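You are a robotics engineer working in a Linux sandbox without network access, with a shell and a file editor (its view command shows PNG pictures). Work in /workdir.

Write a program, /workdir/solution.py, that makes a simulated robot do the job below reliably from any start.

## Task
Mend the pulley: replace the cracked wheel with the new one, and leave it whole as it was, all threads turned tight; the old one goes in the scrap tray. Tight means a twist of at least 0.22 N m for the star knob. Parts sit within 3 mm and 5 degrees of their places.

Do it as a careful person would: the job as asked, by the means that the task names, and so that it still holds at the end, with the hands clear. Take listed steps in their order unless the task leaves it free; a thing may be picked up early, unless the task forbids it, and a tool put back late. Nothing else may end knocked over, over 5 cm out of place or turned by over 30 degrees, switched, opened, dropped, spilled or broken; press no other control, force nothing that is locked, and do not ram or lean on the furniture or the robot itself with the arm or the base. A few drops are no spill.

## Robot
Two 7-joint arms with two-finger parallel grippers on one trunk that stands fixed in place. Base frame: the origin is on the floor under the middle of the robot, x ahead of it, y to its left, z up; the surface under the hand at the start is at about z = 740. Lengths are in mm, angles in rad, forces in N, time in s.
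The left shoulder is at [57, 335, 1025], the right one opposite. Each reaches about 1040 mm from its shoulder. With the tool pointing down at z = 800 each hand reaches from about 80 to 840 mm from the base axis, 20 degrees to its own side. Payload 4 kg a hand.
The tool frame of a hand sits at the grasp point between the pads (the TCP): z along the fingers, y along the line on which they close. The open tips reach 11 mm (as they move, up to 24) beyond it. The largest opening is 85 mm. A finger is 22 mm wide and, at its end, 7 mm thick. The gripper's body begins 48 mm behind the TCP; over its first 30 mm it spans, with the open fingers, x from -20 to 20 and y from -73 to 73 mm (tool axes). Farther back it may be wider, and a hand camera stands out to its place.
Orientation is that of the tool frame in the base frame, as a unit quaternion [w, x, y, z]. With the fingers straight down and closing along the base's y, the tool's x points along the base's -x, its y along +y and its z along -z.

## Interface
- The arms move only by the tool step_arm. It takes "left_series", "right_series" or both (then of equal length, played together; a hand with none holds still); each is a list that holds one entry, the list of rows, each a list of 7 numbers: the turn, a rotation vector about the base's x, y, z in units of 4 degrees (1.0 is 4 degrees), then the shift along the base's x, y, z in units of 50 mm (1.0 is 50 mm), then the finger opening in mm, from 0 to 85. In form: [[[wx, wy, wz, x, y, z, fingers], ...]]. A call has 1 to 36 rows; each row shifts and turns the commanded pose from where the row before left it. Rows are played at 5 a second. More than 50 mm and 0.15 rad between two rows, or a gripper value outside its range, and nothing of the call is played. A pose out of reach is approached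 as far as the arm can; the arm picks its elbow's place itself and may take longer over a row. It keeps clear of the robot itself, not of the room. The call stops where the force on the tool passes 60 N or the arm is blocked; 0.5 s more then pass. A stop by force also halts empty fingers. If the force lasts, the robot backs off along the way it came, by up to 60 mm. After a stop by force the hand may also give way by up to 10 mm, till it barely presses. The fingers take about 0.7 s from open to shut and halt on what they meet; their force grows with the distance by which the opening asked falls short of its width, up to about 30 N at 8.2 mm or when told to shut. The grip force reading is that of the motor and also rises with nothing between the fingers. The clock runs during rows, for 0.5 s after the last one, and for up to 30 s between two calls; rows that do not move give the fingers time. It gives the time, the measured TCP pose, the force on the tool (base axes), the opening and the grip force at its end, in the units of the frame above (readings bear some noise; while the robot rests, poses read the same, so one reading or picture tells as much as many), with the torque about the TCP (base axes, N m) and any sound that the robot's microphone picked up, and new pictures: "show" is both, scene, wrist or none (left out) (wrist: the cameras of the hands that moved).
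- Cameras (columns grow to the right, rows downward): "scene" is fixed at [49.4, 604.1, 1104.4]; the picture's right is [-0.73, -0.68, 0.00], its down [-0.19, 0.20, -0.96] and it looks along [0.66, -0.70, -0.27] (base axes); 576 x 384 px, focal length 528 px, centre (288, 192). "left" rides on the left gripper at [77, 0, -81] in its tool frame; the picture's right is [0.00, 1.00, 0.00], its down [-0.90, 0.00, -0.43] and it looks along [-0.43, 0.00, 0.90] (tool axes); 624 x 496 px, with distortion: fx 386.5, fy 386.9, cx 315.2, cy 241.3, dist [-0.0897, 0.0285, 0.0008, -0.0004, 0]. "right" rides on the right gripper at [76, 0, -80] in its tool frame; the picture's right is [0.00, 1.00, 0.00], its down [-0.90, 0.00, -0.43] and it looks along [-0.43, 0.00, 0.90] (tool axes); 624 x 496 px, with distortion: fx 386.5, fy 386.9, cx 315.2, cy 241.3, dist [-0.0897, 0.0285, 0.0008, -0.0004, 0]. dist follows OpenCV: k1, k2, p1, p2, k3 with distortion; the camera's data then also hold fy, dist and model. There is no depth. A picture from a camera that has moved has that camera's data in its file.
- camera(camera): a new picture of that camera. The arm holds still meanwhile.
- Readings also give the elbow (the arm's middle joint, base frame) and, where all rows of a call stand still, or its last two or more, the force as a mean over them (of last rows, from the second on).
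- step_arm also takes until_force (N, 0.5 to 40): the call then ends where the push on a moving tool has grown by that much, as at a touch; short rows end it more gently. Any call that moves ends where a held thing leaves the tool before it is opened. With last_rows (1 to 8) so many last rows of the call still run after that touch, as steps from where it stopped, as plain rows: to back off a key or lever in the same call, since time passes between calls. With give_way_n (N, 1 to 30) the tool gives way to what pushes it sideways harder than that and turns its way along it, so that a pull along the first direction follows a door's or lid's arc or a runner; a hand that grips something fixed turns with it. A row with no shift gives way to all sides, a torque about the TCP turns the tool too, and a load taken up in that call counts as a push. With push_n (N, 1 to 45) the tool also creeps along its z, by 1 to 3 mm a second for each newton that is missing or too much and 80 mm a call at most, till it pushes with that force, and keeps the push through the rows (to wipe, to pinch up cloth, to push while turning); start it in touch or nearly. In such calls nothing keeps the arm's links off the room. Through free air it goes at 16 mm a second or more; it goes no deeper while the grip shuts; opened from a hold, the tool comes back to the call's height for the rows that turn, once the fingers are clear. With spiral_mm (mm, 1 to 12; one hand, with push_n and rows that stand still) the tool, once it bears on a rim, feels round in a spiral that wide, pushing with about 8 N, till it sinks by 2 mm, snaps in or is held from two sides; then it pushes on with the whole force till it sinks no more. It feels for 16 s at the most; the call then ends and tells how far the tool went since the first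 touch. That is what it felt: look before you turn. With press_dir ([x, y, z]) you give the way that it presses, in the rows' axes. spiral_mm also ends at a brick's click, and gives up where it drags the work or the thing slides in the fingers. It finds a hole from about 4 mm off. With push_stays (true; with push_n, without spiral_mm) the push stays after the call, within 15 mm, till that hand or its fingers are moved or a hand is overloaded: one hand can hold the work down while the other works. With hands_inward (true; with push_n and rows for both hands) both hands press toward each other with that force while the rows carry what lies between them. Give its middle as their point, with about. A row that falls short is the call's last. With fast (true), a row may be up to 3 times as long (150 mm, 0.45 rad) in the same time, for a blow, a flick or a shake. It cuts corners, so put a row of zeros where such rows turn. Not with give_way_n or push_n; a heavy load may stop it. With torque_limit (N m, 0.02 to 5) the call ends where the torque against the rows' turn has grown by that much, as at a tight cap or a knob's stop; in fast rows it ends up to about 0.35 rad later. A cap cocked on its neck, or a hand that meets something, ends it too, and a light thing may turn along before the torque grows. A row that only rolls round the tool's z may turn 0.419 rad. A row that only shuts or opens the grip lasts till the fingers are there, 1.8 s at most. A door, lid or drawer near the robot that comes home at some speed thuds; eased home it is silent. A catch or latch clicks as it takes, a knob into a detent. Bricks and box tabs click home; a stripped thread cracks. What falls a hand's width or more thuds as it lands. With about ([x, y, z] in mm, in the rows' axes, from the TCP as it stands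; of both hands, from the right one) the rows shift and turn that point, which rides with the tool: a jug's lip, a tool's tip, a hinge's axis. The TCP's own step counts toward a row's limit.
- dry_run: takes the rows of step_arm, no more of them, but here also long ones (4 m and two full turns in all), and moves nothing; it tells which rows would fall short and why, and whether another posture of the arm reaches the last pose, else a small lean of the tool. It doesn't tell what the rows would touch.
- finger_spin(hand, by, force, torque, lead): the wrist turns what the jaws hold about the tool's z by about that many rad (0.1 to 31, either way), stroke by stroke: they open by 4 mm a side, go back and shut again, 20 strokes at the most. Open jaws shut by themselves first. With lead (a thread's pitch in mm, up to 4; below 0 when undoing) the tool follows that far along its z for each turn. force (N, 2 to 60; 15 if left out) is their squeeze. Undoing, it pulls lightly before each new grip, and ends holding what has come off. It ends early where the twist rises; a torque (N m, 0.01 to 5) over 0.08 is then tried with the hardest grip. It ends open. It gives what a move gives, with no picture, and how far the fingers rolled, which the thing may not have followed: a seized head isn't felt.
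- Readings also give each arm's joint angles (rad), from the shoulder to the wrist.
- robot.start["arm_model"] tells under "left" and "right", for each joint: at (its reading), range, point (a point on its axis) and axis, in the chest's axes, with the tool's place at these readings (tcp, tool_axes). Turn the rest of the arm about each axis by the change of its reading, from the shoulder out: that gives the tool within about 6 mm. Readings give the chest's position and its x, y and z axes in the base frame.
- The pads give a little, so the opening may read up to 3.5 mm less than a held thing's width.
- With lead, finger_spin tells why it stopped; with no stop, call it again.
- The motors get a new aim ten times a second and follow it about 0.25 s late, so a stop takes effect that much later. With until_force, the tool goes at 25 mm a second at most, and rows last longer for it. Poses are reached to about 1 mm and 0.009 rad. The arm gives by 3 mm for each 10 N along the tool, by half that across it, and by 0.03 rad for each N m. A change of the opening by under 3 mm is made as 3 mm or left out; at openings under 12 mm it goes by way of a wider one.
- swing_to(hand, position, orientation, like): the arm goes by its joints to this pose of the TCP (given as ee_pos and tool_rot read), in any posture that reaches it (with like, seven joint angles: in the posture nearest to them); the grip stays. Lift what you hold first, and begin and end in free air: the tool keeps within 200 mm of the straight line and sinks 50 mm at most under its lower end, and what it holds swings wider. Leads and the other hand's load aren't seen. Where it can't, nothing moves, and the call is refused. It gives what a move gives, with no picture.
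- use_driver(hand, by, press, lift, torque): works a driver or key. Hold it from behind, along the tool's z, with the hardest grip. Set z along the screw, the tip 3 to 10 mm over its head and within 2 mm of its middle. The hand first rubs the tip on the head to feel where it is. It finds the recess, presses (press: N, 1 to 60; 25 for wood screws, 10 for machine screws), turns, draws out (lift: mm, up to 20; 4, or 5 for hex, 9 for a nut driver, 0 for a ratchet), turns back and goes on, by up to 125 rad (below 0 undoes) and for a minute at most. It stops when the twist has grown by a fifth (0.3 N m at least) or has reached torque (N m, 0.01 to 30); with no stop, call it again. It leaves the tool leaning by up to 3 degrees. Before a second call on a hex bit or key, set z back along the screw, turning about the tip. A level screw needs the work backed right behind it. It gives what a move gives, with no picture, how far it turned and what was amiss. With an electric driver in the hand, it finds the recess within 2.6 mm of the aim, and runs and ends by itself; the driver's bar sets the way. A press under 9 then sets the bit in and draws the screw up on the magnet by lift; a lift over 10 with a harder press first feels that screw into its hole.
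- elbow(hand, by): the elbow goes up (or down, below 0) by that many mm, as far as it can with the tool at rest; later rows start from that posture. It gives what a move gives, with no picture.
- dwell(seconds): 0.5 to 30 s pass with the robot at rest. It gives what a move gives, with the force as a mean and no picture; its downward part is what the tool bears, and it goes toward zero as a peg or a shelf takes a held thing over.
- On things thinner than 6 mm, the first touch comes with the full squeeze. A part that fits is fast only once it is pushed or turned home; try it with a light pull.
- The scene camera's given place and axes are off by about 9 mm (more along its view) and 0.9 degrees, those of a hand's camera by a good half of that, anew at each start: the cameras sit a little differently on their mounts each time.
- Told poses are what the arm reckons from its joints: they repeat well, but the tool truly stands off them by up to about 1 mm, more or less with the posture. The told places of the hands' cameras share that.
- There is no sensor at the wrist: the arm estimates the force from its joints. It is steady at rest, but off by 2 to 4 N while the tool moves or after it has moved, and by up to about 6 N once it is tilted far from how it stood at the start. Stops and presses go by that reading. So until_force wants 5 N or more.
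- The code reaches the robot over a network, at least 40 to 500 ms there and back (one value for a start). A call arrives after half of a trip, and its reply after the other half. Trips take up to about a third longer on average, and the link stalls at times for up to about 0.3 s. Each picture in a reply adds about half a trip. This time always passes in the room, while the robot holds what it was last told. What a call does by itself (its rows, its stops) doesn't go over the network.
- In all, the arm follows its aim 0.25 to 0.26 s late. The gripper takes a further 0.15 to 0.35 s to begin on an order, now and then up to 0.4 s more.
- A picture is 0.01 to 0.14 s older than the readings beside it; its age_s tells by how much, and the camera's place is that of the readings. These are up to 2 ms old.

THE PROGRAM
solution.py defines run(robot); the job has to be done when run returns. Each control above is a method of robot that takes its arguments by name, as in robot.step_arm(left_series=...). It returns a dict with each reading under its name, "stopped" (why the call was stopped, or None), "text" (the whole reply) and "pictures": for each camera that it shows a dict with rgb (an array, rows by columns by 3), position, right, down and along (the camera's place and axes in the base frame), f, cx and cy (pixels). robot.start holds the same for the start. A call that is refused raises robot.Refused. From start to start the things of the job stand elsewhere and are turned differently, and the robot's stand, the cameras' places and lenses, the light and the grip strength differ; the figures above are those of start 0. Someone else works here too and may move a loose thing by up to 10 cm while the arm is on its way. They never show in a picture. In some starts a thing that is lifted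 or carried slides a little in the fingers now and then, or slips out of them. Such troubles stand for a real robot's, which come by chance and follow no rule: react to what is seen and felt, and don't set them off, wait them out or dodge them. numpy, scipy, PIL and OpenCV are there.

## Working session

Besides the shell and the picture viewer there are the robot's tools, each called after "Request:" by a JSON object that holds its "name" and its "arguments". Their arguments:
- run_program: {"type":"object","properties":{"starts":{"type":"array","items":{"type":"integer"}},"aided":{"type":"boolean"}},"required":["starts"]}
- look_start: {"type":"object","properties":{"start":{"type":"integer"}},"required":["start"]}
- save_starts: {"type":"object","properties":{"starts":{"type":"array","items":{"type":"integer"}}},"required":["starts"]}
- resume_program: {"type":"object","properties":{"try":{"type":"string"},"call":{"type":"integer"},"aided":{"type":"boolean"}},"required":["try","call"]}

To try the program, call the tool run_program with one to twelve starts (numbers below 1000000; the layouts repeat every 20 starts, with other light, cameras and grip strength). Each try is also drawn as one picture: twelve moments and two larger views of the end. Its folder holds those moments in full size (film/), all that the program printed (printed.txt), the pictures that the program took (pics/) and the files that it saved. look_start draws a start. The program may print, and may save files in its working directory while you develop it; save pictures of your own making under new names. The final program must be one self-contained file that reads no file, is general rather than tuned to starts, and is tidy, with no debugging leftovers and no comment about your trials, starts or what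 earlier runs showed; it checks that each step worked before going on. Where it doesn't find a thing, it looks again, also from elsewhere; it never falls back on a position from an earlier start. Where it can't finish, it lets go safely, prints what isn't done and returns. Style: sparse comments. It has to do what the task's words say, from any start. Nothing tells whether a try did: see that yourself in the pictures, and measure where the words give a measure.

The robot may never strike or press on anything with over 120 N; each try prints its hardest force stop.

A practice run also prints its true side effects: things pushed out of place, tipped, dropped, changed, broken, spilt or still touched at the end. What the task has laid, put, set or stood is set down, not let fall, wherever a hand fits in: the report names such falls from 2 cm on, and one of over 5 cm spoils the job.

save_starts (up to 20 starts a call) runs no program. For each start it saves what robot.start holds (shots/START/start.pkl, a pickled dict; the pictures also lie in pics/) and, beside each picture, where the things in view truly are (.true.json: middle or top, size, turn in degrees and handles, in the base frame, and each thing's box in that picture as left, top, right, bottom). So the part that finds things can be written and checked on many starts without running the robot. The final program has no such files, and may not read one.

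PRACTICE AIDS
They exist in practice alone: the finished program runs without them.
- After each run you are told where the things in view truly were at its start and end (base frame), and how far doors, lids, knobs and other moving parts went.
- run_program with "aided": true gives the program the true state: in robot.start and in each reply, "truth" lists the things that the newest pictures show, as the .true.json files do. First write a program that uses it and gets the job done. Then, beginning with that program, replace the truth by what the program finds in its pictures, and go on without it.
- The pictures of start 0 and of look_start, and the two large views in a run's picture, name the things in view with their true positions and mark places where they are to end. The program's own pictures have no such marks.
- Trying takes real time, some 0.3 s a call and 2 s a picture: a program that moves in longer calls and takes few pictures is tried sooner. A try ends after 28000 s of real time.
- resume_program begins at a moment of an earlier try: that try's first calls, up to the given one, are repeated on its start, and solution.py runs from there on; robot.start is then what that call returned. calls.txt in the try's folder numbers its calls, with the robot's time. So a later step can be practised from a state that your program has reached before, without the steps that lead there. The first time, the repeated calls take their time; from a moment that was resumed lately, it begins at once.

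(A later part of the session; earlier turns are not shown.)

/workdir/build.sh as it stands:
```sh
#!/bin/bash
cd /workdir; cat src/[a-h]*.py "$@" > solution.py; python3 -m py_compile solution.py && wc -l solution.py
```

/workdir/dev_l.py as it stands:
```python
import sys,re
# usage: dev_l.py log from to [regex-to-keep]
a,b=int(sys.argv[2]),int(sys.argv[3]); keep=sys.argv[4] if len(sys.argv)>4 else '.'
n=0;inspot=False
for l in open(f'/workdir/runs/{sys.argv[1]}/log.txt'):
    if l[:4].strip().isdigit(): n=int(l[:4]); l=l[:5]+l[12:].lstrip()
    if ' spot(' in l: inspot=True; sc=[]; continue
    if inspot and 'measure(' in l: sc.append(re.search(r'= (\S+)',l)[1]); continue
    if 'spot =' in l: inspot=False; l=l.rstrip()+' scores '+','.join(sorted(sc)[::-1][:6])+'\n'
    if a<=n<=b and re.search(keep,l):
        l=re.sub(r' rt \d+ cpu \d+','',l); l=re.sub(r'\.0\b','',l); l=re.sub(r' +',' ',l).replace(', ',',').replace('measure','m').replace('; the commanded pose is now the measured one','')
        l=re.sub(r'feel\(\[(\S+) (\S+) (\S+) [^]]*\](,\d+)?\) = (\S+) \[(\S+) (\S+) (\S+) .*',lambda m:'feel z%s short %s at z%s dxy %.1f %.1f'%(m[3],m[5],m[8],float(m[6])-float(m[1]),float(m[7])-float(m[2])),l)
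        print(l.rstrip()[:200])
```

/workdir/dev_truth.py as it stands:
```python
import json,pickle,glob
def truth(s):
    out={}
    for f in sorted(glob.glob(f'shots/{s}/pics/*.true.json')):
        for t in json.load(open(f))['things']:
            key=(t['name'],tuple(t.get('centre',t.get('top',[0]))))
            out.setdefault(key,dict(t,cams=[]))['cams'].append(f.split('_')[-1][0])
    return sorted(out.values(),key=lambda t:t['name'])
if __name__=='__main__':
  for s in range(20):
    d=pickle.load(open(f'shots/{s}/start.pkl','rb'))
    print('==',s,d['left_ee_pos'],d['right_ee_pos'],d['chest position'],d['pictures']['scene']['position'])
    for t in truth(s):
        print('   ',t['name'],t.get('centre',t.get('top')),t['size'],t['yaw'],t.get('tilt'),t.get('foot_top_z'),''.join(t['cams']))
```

Request:
{"name": "run_program", "arguments": {"starts": [97,100,112,121,122,126,127,129], "aided": true}}

```text
start 97: the program ran to its end; ended at 936 s after 456 calls; force stops 0; side effects: none; picture: runs/024_start97/film.png
truly, at the start (base frame, mm): side plate middle [695.0, 40.0, 796.0], turned -90.0 degrees; hanger middle [695.0, 40.0, 824.0], turned -90.0 degrees; wheel middle [695.0, 98.0, 764.0], turned -90.0 degrees; spacer middle [695.0, 98.0, 798.0], turned -90.0 degrees; wheel middle [691.0, 290.0, 756.0], turned -6.0 degrees; spacer middle [695.0, -18.0, 798.0], turned -90.0 degrees; star knob middle [695.0, 98.0, 819.0], turned -90.0 degrees; star knob middle [695.0, -18.0, 819.0], turned -90.0 degrees; cracked wheel middle [695.0, -18.0, 764.0], turned -90.0 degrees; scrap tray top [690.0, -250.0, 744.0], turned -90.0 degrees; scrap tray middle [690.0, -250.0, 757.0], turned -90.0 degrees
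truly, at the end (base frame, mm): side plate middle [696.0, 40.0, 796.0], turned -90.0 degrees; hanger middle [696.0, 40.0, 824.0], turned -90.0 degrees; wheel middle [696.0, 98.0, 764.0], turned -90.0 degrees; spacer middle [696.0, 98.0, 798.0], turned -90.0 degrees; wheel middle [691.0, 290.0, 756.0], turned -6.0 degrees; spacer middle [696.0, -18.0, 798.0], turned -90.0 degrees; star knob middle [696.0, 98.0, 828.0], turned -94.0 degrees; star knob middle [696.0, -18.0, 828.0], turned -105.0 degrees; cracked wheel middle [696.0, -18.0, 764.0], turned -90.0 degrees; locking comb middle [610.0, 495.0, 763.0], turned 0.0 degrees; scrap tray middle [690.0, -250.0, 757.0], turned -90.0 degrees
 row 3 (left hand): the held thing left the tool; the commanded pose is now the measured one.
Trying again: the hanger slipped out of the fingers.
Trying again: the hanger slipped out of the fingers.

start 100: the program ran to its end; ended at 1091 s after 520 calls; force stops 0; side effects: none; picture: runs/024_start100/film.png
truly, at the start (base frame, mm): side plate middle [645.0, 90.0, 796.0], turned -90.0 degrees; hanger middle [645.0, 90.0, 824.0], turned -90.0 degrees; wheel middle [645.0, 148.0, 764.0], turned -90.0 degrees; spacer middle [645.0, 148.0, 798.0], turned -90.0 degrees; wheel middle [643.0, 301.0, 756.0], turned -154.0 degrees; spacer middle [645.0, 32.0, 798.0], turned -90.0 degrees; star knob middle [645.0, 148.0, 819.0], turned -90.0 degrees; star knob middle [645.0, 32.0, 819.0], turned -90.0 degrees; cracked wheel middle [645.0, 32.0, 764.0], turned -90.0 degrees; scrap tray top [640.0, -200.0, 744.0], turned -90.0 degrees; scrap tray middle [640.0, -200.0, 757.0], turned -90.0 degrees; pulley frame middle [645.0, 90.0, 780.0], turned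 -90.0 degrees; locking comb middle [560.0, 545.0, 763.0], turned 0.0 degrees
truly, at the end (base frame, mm): side plate middle [646.0, 90.0, 796.0], turned -90.0 degrees; hanger middle [646.0, 90.0, 824.0], turned -90.0 degrees; wheel middle [646.0, 148.0, 764.0], turned -90.0 degrees; spacer middle [646.0, 148.0, 798.0], turned -108.0 degrees; wheel middle [643.0, 301.0, 756.0], turned -154.0 degrees; star knob middle [646.0, 148.0, 828.0], turned -95.0 degrees; star knob middle [646.0, 32.0, 828.0], turned 179.0 degrees; cracked wheel middle [646.0, 32.0, 764.0], turned -90.0 degrees; locking comb middle [560.0, 545.0, 763.0], turned 0.0 degrees; scrap tray middle [640.0, -200.0, 757.0], turned -90.0 degrees
: the hanger slipped out of the fingers.
Trying again: the hanger slipped out of the fingers.
Trying again: the hanger slipped out of the fingers.
Trying again: the hanger slipped out of the fingers.

start 112: the program ran to its end; ended at 1540 s after 589 calls; force stops 0; side effects: none; picture: runs/024_start112/film.png
truly, at the start (base frame, mm): side plate middle [645.0, 40.0, 796.0], turned -90.0 degrees; hanger middle [645.0, 40.0, 824.0], turned -90.0 degrees; wheel middle [645.0, 98.0, 764.0], turned -90.0 degrees; spacer middle [645.0, 98.0, 798.0], turned -90.0 degrees; wheel middle [576.0, 327.0, 756.0], turned -179.0 degrees; spacer middle [645.0, -18.0, 798.0], turned -90.0 degrees; star knob middle [645.0, 98.0, 819.0], turned -90.0 degrees; star knob middle [645.0, -18.0, 819.0], turned -90.0 degrees; cracked wheel middle [645.0, -18.0, 764.0], turned -90.0 degrees; scrap tray top [640.0, -250.0, 744.0], turned -90.0 degrees; scrap tray middle [640.0, -250.0, 757.0], turned -90.0 degrees; pulley frame middle [645.0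, 40.0, 780.0], turned -90.0 degrees
truly, at the end (base frame, mm): side plate middle [645.0, 40.0, 796.0], turned -90.0 degrees; hanger middle [588.0, 41.0, 761.0], turned -89.0 degrees; wheel middle [645.0, 98.0, 764.0], turned -90.0 degrees; spacer middle [645.0, 98.0, 798.0], turned -90.0 degrees; wheel middle [576.0, 327.0, 756.0], turned -179.0 degrees; spacer middle [645.0, -18.0, 798.0], turned -90.0 degrees; star knob middle [576.0, 204.0, 752.0], turned -86.0 degrees; star knob middle [570.0, -135.0, 752.0], turned -105.0 degrees; cracked wheel middle [645.0, -18.0, 764.0], turned -90.0 degrees; scrap tray top [640.0, -250.0, 744.0], turned -90.0 degrees; locking comb middle [560.0, 495.0, 763.0], turned 0.0 degrees; scrap tray middle [640.0, -250.0, 757.0], turned -90.0 degrees
nger.
Trying again: no hand can get at the hanger.
Stopped: too many attempts failed. Not done: take off the hanger; put on the hanger; put on and tighten a star knob; put on and tighten a star knob.

start 121: the program ran to its end; ended at 1056 s after 439 calls; force stops 0; side effects: none; picture: runs/024_start121/film.png
truly, at the start (base frame, mm): side plate middle [695.0, 140.0, 796.0], turned -90.0 degrees; hanger middle [695.0, 140.0, 824.0], turned -90.0 degrees; wheel middle [695.0, 198.0, 764.0], turned -90.0 degrees; spacer middle [695.0, 198.0, 798.0], turned -90.0 degrees; wheel middle [755.0, 422.0, 756.0], turned 42.0 degrees; spacer middle [695.0, 82.0, 798.0], turned -90.0 degrees; star knob middle [695.0, 198.0, 819.0], turned -90.0 degrees; star knob middle [695.0, 82.0, 819.0], turned -90.0 degrees; cracked wheel middle [695.0, 82.0, 764.0], turned -90.0 degrees; scrap tray top [690.0, -150.0, 744.0], turned -90.0 degrees; locking comb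 middle [610.0, 595.0, 763.0], turned 0.0 degrees; pulley frame middle [695.0, 140.0, 780.0], turned -90.0 degrees; scrap tray middle [690.0, -150.0, 757.0], turned -90.0 degrees
truly, at the end (base frame, mm): side plate middle [696.0, 140.0, 796.0], turned -90.0 degrees; hanger middle [696.0, 140.0, 824.0], turned 90.0 degrees; wheel middle [696.0, 198.0, 764.0], turned -90.0 degrees; spacer middle [696.0, 198.0, 798.0], turned -90.0 degrees; wheel middle [755.0, 422.0, 756.0], turned 42.0 degrees; star knob middle [695.0, 198.0, 828.0], turned -84.0 degrees; star knob middle [696.0, 82.0, 828.0], turned -166.0 degrees; cracked wheel middle [695.0, 82.0, 764.0], turned -90.0 degrees; scrap tray top [690.0, -150.0, 744.0], turned -90.0 degrees
s.
Trying again: the hanger slipped out of the fingers.
Trying again: the left arm was stopped: stopped in row 1 (left hand): the held thing left the tool; the commanded pose is now the measured one.

start 122: the program ran to its end; ended at 964 s after 446 calls; force stops 0; side effects: none; picture: runs/024_start122/film.png
truly, at the start (base frame, mm): side plate middle [545.0, 40.0, 796.0], turned -90.0 degrees; hanger middle [545.0, 40.0, 824.0], turned -90.0 degrees; wheel middle [545.0, 98.0, 764.0], turned -90.0 degrees; spacer middle [545.0, 98.0, 798.0], turned -90.0 degrees; wheel middle [615.0, 339.0, 756.0], turned -117.0 degrees; spacer middle [545.0, -18.0, 798.0], turned -90.0 degrees; star knob middle [545.0, 98.0, 819.0], turned -90.0 degrees; star knob middle [545.0, -18.0, 819.0], turned -90.0 degrees; cracked wheel middle [545.0, -18.0, 764.0], turned -90.0 degrees; scrap tray top [540.0, -250.0, 744.0], turned -90.0 degrees; scrap tray middle [540.0, -250.0, 757.0], turned -90.0 degrees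; pulley frame middle [545.0, 40.0, 780.0], turned -90.0 degrees; leaflet middle [818.0, -5.0, 873.0], turned -77.0 degrees; locking comb middle [460.0, 495.0, 763.0], turned 0.0 degrees
truly, at the end (base frame, mm): side plate middle [546.0, 40.0, 796.0], turned -90.0 degrees; hanger middle [546.0, 40.0, 824.0], turned -90.0 degrees; wheel middle [546.0, 98.0, 764.0], turned -90.0 degrees; spacer middle [546.0, 98.0, 798.0], turned -91.0 degrees; wheel middle [615.0, 339.0, 756.0], turned -117.0 degrees; spacer middle [546.0, -18.0, 798.0], turned -90.0 degrees; star knob middle [546.0, 98.0, 828.0], turned -99.0 degrees; star knob middle [546.0, -18.0, 828.0], turned -162.0 degrees; cracked wheel middle [546.0, -19.0, 764.0], turned -90.0 degrees; scrap tray top [540.0, -250.0, 744.0], turned -90.0 degrees; locking comb middle [460.0, 495.0, 763.0], turned 0.0 degrees; scrap tray middle [540.0, -250.0, 757.0], turned -90.0 degrees; pulley frame middle [546.0, 40.0, 780.0], turned -90.0 degrees
: the hanger slipped out of the fingers.
Trying again: the hanger slipped out of the fingers.
Trying again: the hanger slipped out of the fingers.
Trying again: the hanger slipped out of the fingers.

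start 126: the program ran to its end; ended at 840 s after 413 calls; force stops 0; side effects: none; picture: runs/024_start126/film.png
truly, at the start (base frame, mm): side plate middle [595.0, 90.0, 796.0], turned -90.0 degrees; hanger middle [595.0, 90.0, 824.0], turned -90.0 degrees; wheel middle [595.0, 148.0, 764.0], turned -90.0 degrees; spacer middle [595.0, 148.0, 798.0], turned -90.0 degrees; wheel middle [624.0, 401.0, 756.0], turned -134.0 degrees; spacer middle [595.0, 32.0, 798.0], turned -90.0 degrees; star knob middle [595.0, 148.0, 819.0], turned -90.0 degrees; star knob middle [595.0, 32.0, 819.0], turned -90.0 degrees; cracked wheel middle [595.0, 32.0, 764.0], turned -90.0 degrees; scrap tray top [590.0, -200.0, 744.0], turned -90.0 degrees; pulley frame middle [595.0, 90.0, 780.0], turned -90.0 degrees; scrap tray middle [590.0, -200.0, 757.0], turned -90.0 degrees; locking comb middle [510.0, 545.0, 763.0], turned 0.0 degrees; leaflet middle [862.0, 174.0, 873.0], turned -76.0 degrees
truly, at the end (base frame, mm): side plate middle [595.0, 91.0, 796.0], turned -90.0 degrees; hanger middle [529.0, 86.0, 757.0], turned -113.0 degrees; wheel middle [595.0, 149.0, 764.0], turned -89.0 degrees; spacer middle [595.0, 148.0, 798.0], turned -90.0 degrees; wheel middle [624.0, 401.0, 756.0], turned -134.0 degrees; spacer middle [595.0, 33.0, 798.0], turned -90.0 degrees; star knob middle [521.0, 271.0, 752.0], turned -94.0 degrees; star knob middle [520.0, -91.0, 752.0], turned -180.0 degrees; cracked wheel middle [595.0, 32.0, 764.0], turned -89.0 degrees; scrap tray top [590.0, -200.0, 744.0], turned -90.0 degrees; locking comb middle [510.0, 545.0, 763.0], turned 0.0 degrees; scrap tray middle [590.0, -200.0, 757.0], turned -90.0 degrees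; pulley frame middle [595.0, 91.0, 780.0], turned -90.0 degrees
 tool; the commanded pose is now the measured one.
Stopped: too many attempts failed. Not done: take off the hanger; put on the hanger; put on and tighten a star knob; put on and tighten a star knob.

start 127: the program ran to its end; ended at 709 s after 357 calls; force stops 0; side effects: none; picture: runs/024_start127/film.png
truly, at the start (base frame, mm): side plate middle [595.0, -10.0, 796.0], turned -90.0 degrees; hanger middle [595.0, -10.0, 824.0], turned -90.0 degrees; wheel middle [595.0, 48.0, 764.0], turned -90.0 degrees; spacer middle [595.0, 48.0, 798.0], turned -90.0 degrees; wheel middle [552.0, 210.0, 756.0], turned -144.0 degrees; spacer middle [595.0, -68.0, 798.0], turned -90.0 degrees; star knob middle [595.0, 48.0, 819.0], turned -90.0 degrees; star knob middle [595.0, -68.0, 819.0], turned -90.0 degrees; cracked wheel middle [595.0, -68.0, 764.0], turned -90.0 degrees; scrap tray top [590.0, -300.0, 744.0], turned -90.0 degrees; scrap tray middle [590.0, -300.0, 757.0], turned -90.0 degrees; pulley frame middle [595.0, -10.0, 780.0], turned -90.0 degrees
truly, at the end (base frame, mm): side plate middle [595.0, -10.0, 796.0], turned -90.0 degrees; hanger middle [595.0, -11.0, 824.0], turned -90.0 degrees; wheel middle [595.0, 48.0, 764.0], turned -90.0 degrees; spacer middle [595.0, 47.0, 798.0], turned -90.0 degrees; wheel middle [552.0, 210.0, 756.0], turned -144.0 degrees; star knob middle [595.0, 48.0, 828.0], turned -68.0 degrees; star knob middle [595.0, -68.0, 828.0], turned 175.0 degrees; cracked wheel middle [596.0, -68.0, 764.0], turned -89.0 degrees; locking comb middle [510.0, 445.0, 763.0], turned 0.0 degrees; scrap tray middle [590.0, -300.0, 757.0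], turned -90.0 degrees
Trying again: the hanger slipped out of the fingers.

start 129: the program ran to its end; ended at 655 s after 345 calls; force stops 0; side effects: none; picture: runs/024_start129/film.png
truly, at the start (base frame, mm): side plate middle [595.0, 40.0, 796.0], turned -90.0 degrees; hanger middle [595.0, 40.0, 824.0], turned -90.0 degrees; wheel middle [595.0, 98.0, 764.0], turned -90.0 degrees; spacer middle [595.0, 98.0, 798.0], turned -90.0 degrees; wheel middle [671.0, 305.0, 756.0], turned -81.0 degrees; spacer middle [595.0, -18.0, 798.0], turned -90.0 degrees; star knob middle [595.0, 98.0, 819.0], turned -90.0 degrees; star knob middle [595.0, -18.0, 819.0], turned -90.0 degrees; cracked wheel middle [595.0, -18.0, 764.0], turned -90.0 degrees; scrap tray top [590.0, -250.0, 744.0], turned -90.0 degrees; pulley frame middle [595.0, 40.0, 780.0], turned -90.0 degrees; locking comb middle [510.0, 495.0, 763.0], turned 0.0 degrees; scrap tray middle [590.0, -250.0, 757.0], turned -90.0 degrees
truly, at the end (base frame, mm): side plate middle [595.0, 40.0, 796.0], turned -90.0 degrees; hanger middle [595.0, 40.0, 824.0], turned 90.0 degrees; wheel middle [595.0, 99.0, 764.0], turned -90.0 degrees; spacer middle [595.0, 98.0, 798.0], turned -90.0 degrees; wheel middle [671.0, 305.0, 756.0], turned -81.0 degrees; spacer middle [595.0, -18.0, 798.0], turned -90.0 degrees; star knob middle [595.0, 98.0, 828.0], turned -87.0 degrees; star knob middle [594.0, -18.0, 828.0], turned -95.0 degrees; cracked wheel middle [595.0, -18.0, 764.0], turned -90.0 degrees; locking comb middle [510.0, 495.0, 763.0], turned 0.0 degrees; scrap tray middle [590.0, -250.0, 757.0], turned -90.0 degrees
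Trying again: the hanger slipped out of the fingers.
```

```bash
cd /workdir && cp solution_020.py solution.py; python3 dev_drops.py 'knob|hanger' 024 | cut -c1-200 | head -30
```

```text
24:100 208 hanger 2 12 off tool [-55.   1. 848.] -> True (([-87,0,750.]),'106')
24:100 284 hanger natural off tool [-82.  -2. 774.] -> True (([-65,-3,750.]),'106')
24:100 315 hanger natural off tool [-82.  -3. 775.] -> True (([-65,-5,750.]),'106')
24:100 346 hanger natural off tool [-83.  -5. 776.] -> True (([-65,-12,750.]),'106')
24:100 381 hanger natural off tool [-104.   -9.  820.] -> True (([-75,-12,761.]),'0')
24:112 205 hanger 2 12 off tool [-53.  -0. 848.] -> True (([-57,1,761.]),'155')
24:121 221 hanger 2 12 off tool [-54.  -0. 848.] -> True (([-98,-3,750.]),'106')
24:121 250 hanger natural off tool [-112.   -3.  787.] -> True (([-90,-3,750.]),'106')
24:122 207 hanger 1 12 off tool [-36.   0. 852.] -> True (([-95,-10,750.]),'106')
24:122 239 hanger natural off tool [-110.  -11.  775.] -> True (([-82,-8,750.]),'106')
24:122 272 hanger natural off tool [-97.  -9. 774.] -> True (([-65,-2,750.]),'106')
24:122 305 hanger natural off tool [-78.  -2. 809.] -> True (([-68,-1,750.]),'106')
24:126 208 hanger 1 12 off tool [-36.   0. 853.] -> True (([-59,-6,757.]),'131')
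24:127 209 hanger 1 12 off tool [-36.  -0. 852.] -> True (([-118,5,750.]),'106')
24:129 205 hanger 2 12 off tool [-55.   0. 848.] -> True (([-99,1,750.]),'106')
024:97 210 hanger 1 12 off tool [-36.  -2. 852.] -> True (([-89,-9,750.]),'106')
024:97 284 hanger natural off tool [-82.  -8. 775.] -> True (([-65,1,750.]),'106')
024:97 317 hanger natural off tool [-95.   0. 817.] -> True (([-76,3,761.]),'0')
Counter({'hanger': 18})
```

```bash
cd /workdir && python3 dev_l.py 024_start126 222 300 'spot =|m\(<hang|Trying|pick|feel|AUDIT|withdraw' | cut -c1-150 | head -22; awk '($1>=236 && $1<=246)' runs/024_start126/raw.txt | sed 's/ q \[.*el \[[^]]*\]//; s/ tq \[[^]]*\]//' | cut -c1-170; grep -c "left the tool; the commanded pose is now the measured one\.$" runs/024_start126/log.txt; grep "Trying" runs/024_start126/log.txt | cut -c14-50 | uniq -c
```

```text
 223 spot = True [550.3 76.4 768.3 h-105.2 t129.4] TRUE [536,84,757] h-105 t131 err [ 0.1 0.2 -2.1] scores 0.51,0.37,0.28,0.25,0.25,0.23
 236 pick(<hanger>,plan(right [539.1 83.9 807.2 h71.1 t180] w30 -> [426.6 100.2 791 h64.2 t148] w10 False))
 238 feel z807.2 short 0 at z807.3 dxy 0.2 0.1
Trying again: the fingers did not close on the part.
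 239 withdraw()
Trying again: the right arm was stopped: stopped in row 3 (right hand): the held thing left the tool; the commanded pose is now the md one.
 240 withdraw()
 260 pick(<hanger>,plan(left [535.9 69.4 802.9 h-108.8 t180] w-80 -> [419.5 88.6 791 h-100.6 t148.2] w-71 False))
 262 feel z802.9 short 0 at z802.4 dxy 0.4 -0.3
Trying again: the fingers did not close on the part.
 263 withdraw()
 283 pick(<hanger>,plan(right [539.7 84.3 807.7 h71.1 t180] w30 -> [426.5 100.4 791 h64.4 t148.3] w11 False))
 285 feel z807.7 short 0 at z808.4 dxy 0.0 0.0
Trying again: the fingers did not close on the part.
 286 withdraw()
Trying again: the right arm was stopped: stopped in row 3 (right hand): the held thing left the tool; the commanded pose is now the md one.
 287 withdraw()
237 534.7 right 3 {} [539.4, 83.9, 830.9] f [1.4, 0.1, 0.3] w 17.9 0.1 
238 536.6 right 6 {'until_force': 7} [539.3, 84.0, 807.3] f [1.8, 1.3, -1.2] w 17.9 0.0 
239 538.2 right 1 {} [539.7, 83.9, 809.8] f [1.0, 0.3, 2.9] w 0.0 30.7 
240 539.2 right 5 {} [538.9, 83.6, 837.5] f [0.7, 0.6, -2.1] w 0.0 32.9 stopped in row 3 (right hand): the held thing left the tool; the commanded pose is now the
241 540.6 right 4 {} [538.7, 84.1, 889.9] f [1.9, -0.4, -1.4] w 0.0 32.4 
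242 545.2 right 16 {} [538.8, 83.7, 930.4] f [-1.0, -0.1, -0.1] w 85.1 0.0 
245 550.0 right 14 {} [539.1, 83.3, 930.4] f [0.5, -1.4, -0.9] w 85.1 0.1 
6
      1  the hanger slipped out of the finger
      1  the fingers did not close on the par
      1  the right arm was stopped: stopped i
      2  the fingers did not close on the par
      1  the right arm was stopped: stopped i
      1  the fingers did not close on the par
      1  the left arm was stopped: stopped in
      1  the fingers did not close on the par
      1  the right arm was stopped: stopped i
      2  the fingers did not close on the par
      1  the left arm was stopped: stopped in
      1  the fingers did not close on the par
      1  the left arm was stopped: stopped in
```

```bash
cd /workdir && (timeout 500 python3 dev_mock.py q 0 1 2 4 7 > /tmp/m1.txt 2>&1 & timeout 500 python3 dev_mock.py q 11 12 15 16 17 > /tmp/m2.txt 2>&1; wait); cat /tmp/m1.txt /tmp/m2.txt | cut -c1-120; ./build.sh; awk 'length>120{print FILENAME": "FNR}' solution.py; grep -n "open(\|pickle\|truth\|DEV" solution.py; cp solution.py solution_025.py; diff solution_020.py solution.py | grep -c '^[<>]'; grep -n "#" solution.py | cut -c1-140
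```

```text
0 lllllllrllllllll sim 806 calls 395 stretch 721.7 wound 141 cpu 6
1 lllllll3r9ll3llllll sim 819 calls 399 stretch 733.1 wound 150 cpu 5
2 lllllllrllllllll sim 806 calls 394 stretch 704.0 wound 142 cpu 6
4 llllllrrllllllll sim 810 calls 395 stretch 705.2 wound 141 cpu 6
7 llllllrrlrrrrrrr sim 804 calls 394 stretch 723.6 wound 142 cpu 6
11 lllllll3r9l17ll3llllll sim 850 calls 414 stretch 733.0 wound 150 cpu 7
12 rlllllrrlrrrlllr sim 831 calls 399 stretch 721.7 wound 141 cpu 5
15 rlrlrrrrl9rrrlrlr sim 861 calls 403 stretch 729.2 wound 153 cpu 5
16 lllllllrllllllll sim 813 calls 394 stretch 687.9 wound 144 cpu 6
17 rlllrlrrl3rlrlllr sim 858 calls 403 stretch 726.7 wound 149 cpu 6
1630 solution.py
37
26:# ---------------------------------------------------------------- poses
89:# ---------------------------------------------------------------- shapes
271:# ---------------------------------------------------------------- measuring in pictures
452:# ---------------------------------------------------------------- searching in pictures
532:# ---------------------------------------------------------------- arms
735:# ---------------------------------------------------------------- what lies where
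743:# Where parts wait, before the pulley and toward their own end of it, so that none is carried over another.
1007:# ---------------------------------------------------------------- choosing grips
1009:# Height of the grip on the part, its width, how far the fingertips pass it, and its turns about the part's axis.
1157:# ---------------------------------------------------------------- the job
1169:    # -- getting about
1237:    # -- finding things
1361:    # -- telling where a part has got to
1381:    # -- moving parts
1510:    # -- the star knobs
1571:    # -- all of it
```

Request:
{"name": "run_program", "arguments": {"starts": [303,305,308,309,310,313,314,318,331,335,336,337], "aided": false}}

```text
start 303: the program ran to its end; ended at 1343 s after 754 calls; force stops 0; side effects: none; picture: runs/025_start303/film.png
truly, at the start (base frame, mm): side plate middle [645.0, 90.0, 796.0], turned -90.0 degrees; hanger middle [645.0, 90.0, 824.0], turned -90.0 degrees; wheel middle [645.0, 148.0, 764.0], turned -90.0 degrees; spacer middle [645.0, 148.0, 798.0], turned -90.0 degrees; wheel middle [650.0, 297.0, 756.0], turned -171.0 degrees; spacer middle [645.0, 32.0, 798.0], turned -90.0 degrees; star knob middle [645.0, 148.0, 819.0], turned -90.0 degrees; star knob middle [645.0, 32.0, 819.0], turned -90.0 degrees; cracked wheel middle [645.0, 32.0, 764.0], turned -90.0 degrees; scrap tray top [640.0, -200.0, 744.0], turned -90.0 degrees; locking comb middle [560.0, 545.0, 763.0], turned 0.0 degrees; scrap tray middle [640.0, -200.0, 757.0], turned -90.0 degrees; pulley frame middle [645.0, 90.0, 780.0], turned -90.0 degrees
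truly, at the end (base frame, mm): side plate middle [646.0, 90.0, 796.0], turned -91.0 degrees; hanger middle [645.0, 90.0, 824.0], turned -90.0 degrees; wheel middle [645.0, 148.0, 764.0], turned -91.0 degrees; spacer middle [646.0, 148.0, 798.0], turned -107.0 degrees; wheel middle [645.0, 33.0, 764.0], turned -161.0 degrees; spacer middle [644.0, 33.0, 798.0], turned -90.0 degrees; star knob middle [645.0, 148.0, 819.0], turned -136.0 degrees; star knob middle [644.0, 32.0, 818.0], turned -160.0 degrees; cracked wheel middle [641.0, -200.0, 760.0], turned -89.0 degrees; scrap tray top [641.0, -200.0, 744.0], turned -90.0 degrees; scrap tray middle [641.0, -200.0, 757.0], turned -90.0 degrees
Trying again: something is in the way of the fingers.

start 305: the program ran to its end; ended at 1464 s after 701 calls; force stops 0; side effects: none; picture: runs/025_start305/film.png
truly, at the start (base frame, mm): side plate middle [645.0, 90.0, 796.0], turned -90.0 degrees; hanger middle [645.0, 90.0, 824.0], turned -90.0 degrees; wheel middle [645.0, 148.0, 764.0], turned -90.0 degrees; spacer middle [645.0, 148.0, 798.0], turned -90.0 degrees; wheel middle [636.0, 341.0, 756.0], turned -42.0 degrees; spacer middle [645.0, 32.0, 798.0], turned -90.0 degrees; star knob middle [645.0, 148.0, 819.0], turned -90.0 degrees; star knob middle [645.0, 32.0, 819.0], turned -90.0 degrees; cracked wheel middle [645.0, 32.0, 764.0], turned -90.0 degrees; scrap tray top [640.0, -200.0, 744.0], turned -90.0 degrees; scrap tray middle [640.0, -200.0, 757.0], turned -90.0 degrees; locking comb middle [560.0, 545.0, 763.0], turned 0.0 degrees; pulley frame middle [645.0, 90.0, 780.0], turned -90.0 degrees
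truly, at the end (base frame, mm): side plate middle [645.0, 90.0, 796.0], turned -91.0 degrees; hanger middle [645.0, 90.0, 824.0], turned -91.0 degrees; wheel middle [646.0, 148.0, 764.0], turned -90.0 degrees; spacer middle [646.0, 148.0, 798.0], turned -71.0 degrees; wheel middle [645.0, 32.0, 764.0], turned -30.0 degrees; spacer middle [645.0, 33.0, 798.0], turned -108.0 degrees; star knob middle [646.0, 148.0, 819.0], turned -129.0 degrees; star knob middle [644.0, 32.0, 818.0], turned -158.0 degrees; cracked wheel middle [640.0, -200.0, 760.0], turned -101.0 degrees; scrap tray top [640.0, -200.0, 744.0], turned -90.0 degrees; locking comb middle [560.0, 545.0, 763.0], turned 0.0 degrees; scrap tray middle [640.0, -200.0, 757.0], turned -90.0 degrees

start 308: the program ran to its end; ended at 1584 s after 756 calls; force stops 0; side effects: none; picture: runs/025_start308/film.png
truly, at the start (base frame, mm): side plate middle [695.0, 140.0, 796.0], turned -90.0 degrees; hanger middle [695.0, 140.0, 824.0], turned -90.0 degrees; wheel middle [695.0, 198.0, 764.0], turned -90.0 degrees; spacer middle [695.0, 198.0, 798.0], turned -90.0 degrees; wheel middle [673.0, 397.0, 756.0], turned 106.0 degrees; spacer middle [695.0, 82.0, 798.0], turned -90.0 degrees; star knob middle [695.0, 198.0, 819.0], turned -90.0 degrees; star knob middle [695.0, 82.0, 819.0], turned -90.0 degrees; cracked wheel middle [695.0, 82.0, 764.0], turned -90.0 degrees; scrap tray top [690.0, -150.0, 744.0], turned -90.0 degrees; scrap tray middle [690.0, -150.0, 757.0], turned -90.0 degrees; locking comb middle [610.0, 595.0, 763.0], turned 0.0 degrees; pulley frame middle [695.0, 140.0, 780.0], turned -90.0 degrees
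truly, at the end (base frame, mm): side plate middle [695.0, 141.0, 796.0], turned -90.0 degrees; hanger middle [695.0, 141.0, 824.0], turned -90.0 degrees; wheel middle [695.0, 199.0, 764.0], turned -90.0 degrees; wheel middle [694.0, 83.0, 764.0], turned 121.0 degrees; star knob middle [695.0, 199.0, 819.0], turned -99.0 degrees; star knob middle [694.0, 83.0, 818.0], turned -169.0 degrees; cracked wheel middle [691.0, -148.0, 760.0], turned -25.0 degrees; scrap tray top [690.0, -150.0, 744.0], turned -90.0 degrees

start 309: the program ran to its end; ended at 1319 s after 712 calls; force stops 0; side effects: none; picture: runs/025_start309/film.png
truly, at the start (base frame, mm): side plate middle [595.0, 40.0, 796.0], turned -90.0 degrees; hanger middle [595.0, 40.0, 824.0], turned -90.0 degrees; wheel middle [595.0, 98.0, 764.0], turned -90.0 degrees; spacer middle [595.0, 98.0, 798.0], turned -90.0 degrees; wheel middle [671.0, 305.0, 756.0], turned -81.0 degrees; spacer middle [595.0, -18.0, 798.0], turned -90.0 degrees; star knob middle [595.0, 98.0, 819.0], turned -90.0 degrees; star knob middle [595.0, -18.0, 819.0], turned -90.0 degrees; cracked wheel middle [595.0, -18.0, 764.0], turned -90.0 degrees; scrap tray top [590.0, -250.0, 744.0], turned -90.0 degrees; scrap tray middle [590.0, -250.0, 757.0], turned -90.0 degrees; pulley frame middle [595.0, 40.0, 780.0], turned -90.0 degrees; locking comb middle [510.0, 495.0, 763.0], turned 0.0 degrees
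truly, at the end (base frame, mm): side plate middle [594.0, 40.0, 796.0], turned -90.0 degrees; hanger middle [595.0, 41.0, 824.0], turned -90.0 degrees; wheel middle [595.0, 99.0, 764.0], turned -90.0 degrees; spacer middle [596.0, 99.0, 798.0], turned -90.0 degrees; wheel middle [595.0, -17.0, 764.0], turned -84.0 degrees; spacer middle [594.0, -17.0, 798.0], turned -103.0 degrees; star knob middle [595.0, 99.0, 819.0], turned -112.0 degrees; star knob middle [594.0, -17.0, 818.0], turned 109.0 degrees; cracked wheel middle [591.0, -250.0, 760.0], turned -105.0 degrees; scrap tray top [590.0, -250.0, 744.0], turned -90.0 degrees; locking comb middle [510.0, 495.0, 763.0], turned 0.0 degrees; scrap tray middle [590.0, -250.0, 757.0], turned -90.0 degrees

start 310: the program ran to its end; ended at 1435 s after 711 calls; force stops 0; side effects: none; picture: runs/025_start310/film.png
truly, at the start (base frame, mm): side plate middle [595.0, 40.0, 796.0], turned -90.0 degrees; hanger middle [595.0, 40.0, 824.0], turned -90.0 degrees; wheel middle [595.0, 98.0, 764.0], turned -90.0 degrees; spacer middle [595.0, 98.0, 798.0], turned -90.0 degrees; wheel middle [563.0, 280.0, 756.0], turned 5.0 degrees; spacer middle [595.0, -18.0, 798.0], turned -90.0 degrees; star knob middle [595.0, 98.0, 819.0], turned -90.0 degrees; star knob middle [595.0, -18.0, 819.0], turned -90.0 degrees; cracked wheel middle [595.0, -18.0, 764.0], turned -90.0 degrees; scrap tray top [590.0, -250.0, 744.0], turned -90.0 degrees; scrap tray middle [590.0, -250.0, 757.0], turned -90.0 degrees; pulley frame middle [595.0, 40.0, 780.0], turned -90.0 degrees; locking comb middle [510.0, 495.0, 763.0], turned 0.0 degrees; leaflet middle [822.0, 64.0, 873.0], turned -106.0 degrees
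truly, at the end (base frame, mm): side plate middle [595.0, 41.0, 796.0], turned -90.0 degrees; hanger middle [595.0, 41.0, 824.0], turned -90.0 degrees; wheel middle [595.0, 99.0, 764.0], turned -90.0 degrees; spacer middle [595.0, 99.0, 798.0], turned -98.0 degrees; wheel middle [594.0, -17.0, 764.0], turned 17.0 degrees; star knob middle [595.0, 99.0, 819.0], turned -100.0 degrees; star knob middle [594.0, -17.0, 818.0], turned 116.0 degrees; cracked wheel middle [591.0, -250.0, 760.0], turned -90.0 degrees; scrap tray top [590.0, -250.0, 744.0], turned -90.0 degrees; scrap tray middle [590.0, -250.0, 757.0], turned -90.0 degrees

start 313: the program ran to its end; ended at 1425 s after 760 calls; force stops 0; side effects: none; picture: runs/025_start313/film.png
truly, at the start (base frame, mm): side plate middle [595.0, 40.0, 796.0], turned -90.0 degrees; hanger middle [595.0, 40.0, 824.0], turned -90.0 degrees; wheel middle [595.0, 98.0, 764.0], turned -90.0 degrees; spacer middle [595.0, 98.0, 798.0], turned -90.0 degrees; wheel middle [621.0, 374.0, 756.0], turned -106.0 degrees; spacer middle [595.0, -18.0, 798.0], turned -90.0 degrees; star knob middle [595.0, 98.0, 819.0], turned -90.0 degrees; star knob middle [595.0, -18.0, 819.0], turned -90.0 degrees; cracked wheel middle [595.0, -18.0, 764.0], turned -90.0 degrees; scrap tray top [590.0, -250.0, 744.0], turned -90.0 degrees; scrap tray middle [590.0, -250.0, 757.0], turned -90.0 degrees; pulley frame middle [595.0, 40.0, 780.0], turned -90.0 degrees; locking comb middle [510.0, 495.0, 763.0], turned 0.0 degrees
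truly, at the end (base frame, mm): side plate middle [595.0, 40.0, 796.0], turned -90.0 degrees; hanger middle [595.0, 40.0, 824.0], turned -90.0 degrees; wheel middle [595.0, 99.0, 764.0], turned -90.0 degrees; spacer middle [595.0, 98.0, 798.0], turned -62.0 degrees; wheel middle [595.0, -17.0, 764.0], turned -108.0 degrees; star knob middle [595.0, 99.0, 819.0], turned -117.0 degrees; star knob middle [594.0, -17.0, 818.0], turned 97.0 degrees; cracked wheel middle [590.0, -250.0, 760.0], turned -90.0 degrees; scrap tray top [590.0, -250.0, 744.0], turned -90.0 degrees; locking comb middle [510.0, 495.0, 763.0], turned 0.0 degrees; scrap tray middle [590.0, -250.0, 757.0], turned -90.0 degrees
Trying again: the spacer slipped out of the fingers.
Trying again: the fingers did not close on the part.

start 314: the program ran to its end; ended at 1288 s after 721 calls; force stops 0; side effects: none; picture: runs/025_start314/film.png
truly, at the start (base frame, mm): side plate middle [695.0, 140.0, 796.0], turned -90.0 degrees; hanger middle [695.0, 140.0, 824.0], turned -90.0 degrees; wheel middle [695.0, 198.0, 764.0], turned -90.0 degrees; spacer middle [695.0, 198.0, 798.0], turned -90.0 degrees; wheel middle [567.0, 398.0, 756.0], turned -96.0 degrees; spacer middle [695.0, 82.0, 798.0], turned -90.0 degrees; star knob middle [695.0, 198.0, 819.0], turned -90.0 degrees; star knob middle [695.0, 82.0, 819.0], turned -90.0 degrees; cracked wheel middle [695.0, 82.0, 764.0], turned -90.0 degrees; scrap tray top [690.0, -150.0, 744.0], turned -90.0 degrees; scrap tray middle [690.0, -150.0, 757.0], turned -90.0 degrees; pulley frame middle [695.0, 140.0, 780.0], turned -90.0 degrees; locking comb middle [610.0, 595.0, 763.0], turned 0.0 degrees
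truly, at the end (base frame, mm): side plate middle [695.0, 140.0, 796.0], turned -91.0 degrees; hanger middle [696.0, 140.0, 824.0], turned -90.0 degrees; wheel middle [695.0, 198.0, 764.0], turned -90.0 degrees; spacer middle [696.0, 198.0, 798.0], turned -107.0 degrees; wheel middle [695.0, 82.0, 764.0], turned -115.0 degrees; spacer middle [695.0, 83.0, 798.0], turned -75.0 degrees; star knob middle [695.0, 198.0, 819.0], turned -127.0 degrees; star knob middle [694.0, 82.0, 818.0], turned -157.0 degrees; cracked wheel middle [690.0, -152.0, 760.0], turned -11.0 degrees; locking comb middle [610.0, 595.0, 763.0], turned 0.0 degrees

start 318: the program ran to its end; ended at 1387 s after 714 calls; force stops 0; side effects: none; picture: runs/025_start318/film.png
truly, at the start (base frame, mm): side plate middle [695.0, 140.0, 796.0], turned -90.0 degrees; hanger middle [695.0, 140.0, 824.0], turned -90.0 degrees; wheel middle [695.0, 198.0, 764.0], turned -90.0 degrees; spacer middle [695.0, 198.0, 798.0], turned -90.0 degrees; wheel middle [696.0, 402.0, 756.0], turned -35.0 degrees; spacer middle [695.0, 82.0, 798.0], turned -90.0 degrees; star knob middle [695.0, 198.0, 819.0], turned -90.0 degrees; star knob middle [695.0, 82.0, 819.0], turned -90.0 degrees; cracked wheel middle [695.0, 82.0, 764.0], turned -90.0 degrees; scrap tray top [690.0, -150.0, 744.0], turned -90.0 degrees; scrap tray middle [690.0, -150.0, 757.0], turned -90.0 degrees; pulley frame middle [695.0, 140.0, 780.0], turned -90.0 degrees; locking comb middle [610.0, 595.0, 763.0], turned 0.0 degrees
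truly, at the end (base frame, mm): side plate middle [695.0, 140.0, 796.0], turned -90.0 degrees; hanger middle [695.0, 141.0, 824.0], turned -90.0 degrees; wheel middle [695.0, 199.0, 764.0], turned -90.0 degrees; spacer middle [695.0, 199.0, 798.0], turned -76.0 degrees; wheel middle [694.0, 83.0, 764.0], turned -22.0 degrees; star knob middle [695.0, 199.0, 819.0], turned -99.0 degrees; star knob middle [694.0, 83.0, 818.0], turned -164.0 degrees; cracked wheel middle [690.0, -151.0, 760.0], turned -117.0 degrees

start 331: the program ran to its end; ended at 1353 s after 736 calls; force stops 0; side effects: none; picture: runs/025_start331/film.png
truly, at the start (base frame, mm): side plate middle [695.0, 140.0, 796.0], turned -90.0 degrees; hanger middle [695.0, 140.0, 824.0], turned -90.0 degrees; wheel middle [695.0, 198.0, 764.0], turned -90.0 degrees; thrust ring middle [695.0, 198.0, 784.0], turned -90.0 degrees; spacer middle [695.0, 198.0, 798.0], turned -90.0 degrees; wheel middle [874.0, 371.0, 756.0], turned -81.0 degrees; thrust ring middle [695.0, 82.0, 784.0], turned -90.0 degrees; spacer middle [695.0, 82.0, 798.0], turned -90.0 degrees; star knob middle [695.0, 198.0, 819.0], turned -90.0 degrees; star knob middle [695.0, 82.0, 819.0], turned -90.0 degrees; cracked wheel middle [695.0, 82.0, 764.0], turned -90.0 degrees; scrap tray top [690.0, -150.0, 744.0], turned -90.0 degrees; scrap tray middle [690.0, -150.0, 757.0], turned -90.0 degrees; pulley frame middle [695.0, 140.0, 780.0], turned -90.0 degrees; locking comb middle [610.0, 595.0, 763.0], turned 0.0 degrees
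truly, at the end (base frame, mm): side plate middle [695.0, 140.0, 796.0], turned -91.0 degrees; hanger middle [696.0, 141.0, 824.0], turned -90.0 degrees; wheel middle [695.0, 199.0, 764.0], turned -91.0 degrees; thrust ring middle [695.0, 199.0, 784.0], turned -91.0 degrees; spacer middle [695.0, 198.0, 798.0], turned -115.0 degrees; wheel middle [694.0, 83.0, 764.0], turned -12.0 degrees; thrust ring middle [694.0, 82.0, 784.0], turned -61.0 degrees; spacer middle [694.0, 83.0, 798.0], turned -90.0 degrees; star knob middle [695.0, 199.0, 819.0], turned -124.0 degrees; star knob middle [694.0, 83.0, 818.0], turned 116.0 degrees; cracked wheel middle [691.0, -152.0, 760.0], turned -11.0 degrees; locking comb middle [610.0, 595.0, 763.0], turned 0.0 degrees

start 335: the program ran to its end; ended at 1306 s after 705 calls; force stops 0; side effects: none; picture: runs/025_start335/film.png
truly, at the start (base frame, mm): side plate middle [695.0, -10.0, 796.0], turned -90.0 degrees; hanger middle [695.0, -10.0, 824.0], turned -90.0 degrees; wheel middle [695.0, 48.0, 764.0], turned -90.0 degrees; spacer middle [695.0, 48.0, 798.0], turned -90.0 degrees; wheel middle [758.0, 176.0, 756.0], turned 172.0 degrees; spacer middle [695.0, -68.0, 798.0], turned -90.0 degrees; star knob middle [695.0, 48.0, 819.0], turned -90.0 degrees; star knob middle [695.0, -68.0, 819.0], turned -90.0 degrees; cracked wheel middle [695.0, -68.0, 764.0], turned -90.0 degrees; scrap tray top [690.0, -300.0, 744.0], turned -90.0 degrees; scrap tray middle [690.0, -300.0, 757.0], turned -90.0 degrees; pulley frame middle [695.0, -10.0, 780.0], turned -90.0 degrees; locking comb middle [610.0, 445.0, 763.0], turned 0.0 degrees
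truly, at the end (base frame, mm): side plate middle [695.0, -11.0, 796.0], turned -91.0 degrees; hanger middle [695.0, -10.0, 824.0], turned -91.0 degrees; wheel middle [696.0, 48.0, 764.0], turned -91.0 degrees; wheel middle [695.0, -69.0, 764.0], turned 153.0 degrees; star knob middle [696.0, 48.0, 819.0], turned -114.0 degrees; cracked wheel middle [690.0, -300.0, 760.0], turned -75.0 degrees; locking comb middle [610.0, 445.0, 763.0], turned 0.0 degrees; scrap tray middle [690.0, -300.0, 757.0], turned -90.0 degrees

start 336: the program ran to its end; ended at 559 s after 302 calls; force stops 5, the hardest at 68 N; side effects: pb base was pushed out of place; picture: runs/025_start336/film.png
truly, at the start (base frame, mm): side plate middle [545.0, 40.0, 796.0], turned -90.0 degrees; hanger middle [545.0, 40.0, 824.0], turned -90.0 degrees; wheel middle [545.0, 98.0, 764.0], turned -90.0 degrees; spacer middle [545.0, 98.0, 798.0], turned -90.0 degrees; wheel middle [403.0, 172.0, 756.0], turned 77.0 degrees; spacer middle [545.0, -18.0, 798.0], turned -90.0 degrees; star knob middle [545.0, 98.0, 819.0], turned -90.0 degrees; star knob middle [545.0, -18.0, 819.0], turned -90.0 degrees; cracked wheel middle [545.0, -18.0, 764.0], turned -90.0 degrees; scrap tray top [540.0, -250.0, 744.0], turned -90.0 degrees; pulley frame middle [545.0, 40.0, 780.0], turned -90.0 degrees; leaflet middle [707.0, 117.0, 873.0], turned -89.0 degrees; scrap tray middle [540.0, -250.0, 757.0], turned -90.0 degrees; locking comb middle [460.0, 495.0, 763.0], turned 0.0 degrees
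truly, at the end (base frame, mm): side plate middle [528.0, 149.0, 802.0], turned -96.0 degrees; hanger middle [529.0, 149.0, 830.0], turned -96.0 degrees; wheel middle [534.0, 208.0, 770.0], turned -96.0 degrees; spacer middle [534.0, 207.0, 804.0], turned -96.0 degrees; wheel middle [403.0, 172.0, 756.0], turned 77.0 degrees; star knob middle [534.0, 207.0, 832.0], turned 148.0 degrees; star knob middle [515.0, -140.0, 752.0], turned 165.0 degrees; cracked wheel middle [521.0, 92.0, 770.0], turned -97.0 degrees; scrap tray top [540.0, -250.0, 744.0], turned -90.0 degrees; locking comb middle [460.0, 495.0, 763.0], turned 0.0 degrees; scrap tray middle [540.0, -250.0, 757.0], turned -90.0 degrees; pulley frame middle [528.0, 150.0, 786.0], turned -96.0 degrees; leaflet middle [707.0, 117.0, 873.0], turned -89.0 degrees
Trying again: the star knob is off its stud.
Trying again: the star knob is stuck.
Trying again: the star knob is stuck.
Trying again: the star knob is off its stud.
Trying again: the left arm did not get there.
Trying again: the left arm was stopped: stopped in row 1 (left hand): the force on the tool passed its limit at 61 N (the readings are from after the stop); the commanded pose is now the measured one.
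Trying again: the left arm did not get there.
Trying again: the place is not free.
Trying again: the place is not free.
Trying again: the left arm did not get there.
Trying again: the left arm was stopped: stopped in row 1 (left hand): the force on the tool passed its limit at 67 N (the readings are from after the stop); the commanded pose is now the measured one.
Trying again: the left arm did not get there.
Trying again: the left arm was stopped: stopped in row 1 (left hand): the force on the tool passed its limit at 64 N (the readings are from after the stop); the commanded pose is now the measured one.
Trying again: the left arm did not get there.
Trying again: the left arm was stopped: stopped in row 1 (left hand): the force on the tool passed its limit at 68 N (the readings are from after the stop); the commanded pose is now the measured one.
Trying again: the left arm did not get there.
Stopped: too many attempts failed. Not done: undo and take off a star knob; take off the hanger; take off the spacer; take off the spacer; take off the side plate; take off the thrust ring; put the cracked wheel in the scrap tray; put on the new wheel; put on the thrust ring; put on the side plate; put on the spacer; put on the spacer; put on the hanger; put on and tighten a star knob; put on and tighten a star knob; check the scrap tray.
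The hand is not clear yet: the left arm was stopped: stopped in row 1 (left hand): the force on the tool passed its limit at 68 N (the readings are from after the stop); the commanded pose is now the measured one.
The hand is not clear yet: the left arm did not get there.

start 337: the program ran to its end; ended at 1450 s after 744 calls; force stops 0; side effects: none; picture: runs/025_start337/film.png
truly, at the start (base frame, mm): side plate middle [695.0, 40.0, 796.0], turned -90.0 degrees; hanger middle [695.0, 40.0, 824.0], turned -90.0 degrees; wheel middle [695.0, 98.0, 764.0], turned -90.0 degrees; spacer middle [695.0, 98.0, 798.0], turned -90.0 degrees; wheel middle [691.0, 290.0, 756.0], turned -6.0 degrees; star knob middle [695.0, 98.0, 819.0], turned -90.0 degrees; star knob middle [695.0, -18.0, 819.0], turned -90.0 degrees; cracked wheel middle [695.0, -18.0, 764.0], turned -90.0 degrees; scrap tray top [690.0, -250.0, 744.0], turned -90.0 degrees; scrap tray middle [690.0, -250.0, 757.0], turned -90.0 degrees; pulley frame middle [695.0, 40.0, 780.0], turned -90.0 degrees; locking comb middle [610.0, 495.0, 763.0], turned 0.0 degrees; leaflet middle [892.0, 131.0, 873.0], turned -86.0 degrees
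truly, at the end (base frame, mm): side plate middle [695.0, 41.0, 796.0], turned -90.0 degrees; hanger middle [695.0, 40.0, 824.0], turned -90.0 degrees; wheel middle [696.0, 99.0, 764.0], turned -91.0 degrees; spacer middle [696.0, 98.0, 798.0], turned -94.0 degrees; wheel middle [695.0, -18.0, 764.0], turned 36.0 degrees; star knob middle [696.0, 98.0, 819.0], turned -98.0 degrees; star knob middle [695.0, -18.0, 818.0], turned -159.0 degrees; cracked wheel middle [691.0, -250.0, 760.0], turned -90.0 degrees; scrap tray top [690.0, -250.0, 744.0], turned -90.0 degrees; locking comb middle [610.0, 495.0, 763.0], turned 0.0 degrees; scrap tray middle [690.0, -250.0, 757.0], turned -90.0 degrees
Trying again: the hanger slipped out of the fingers.
```

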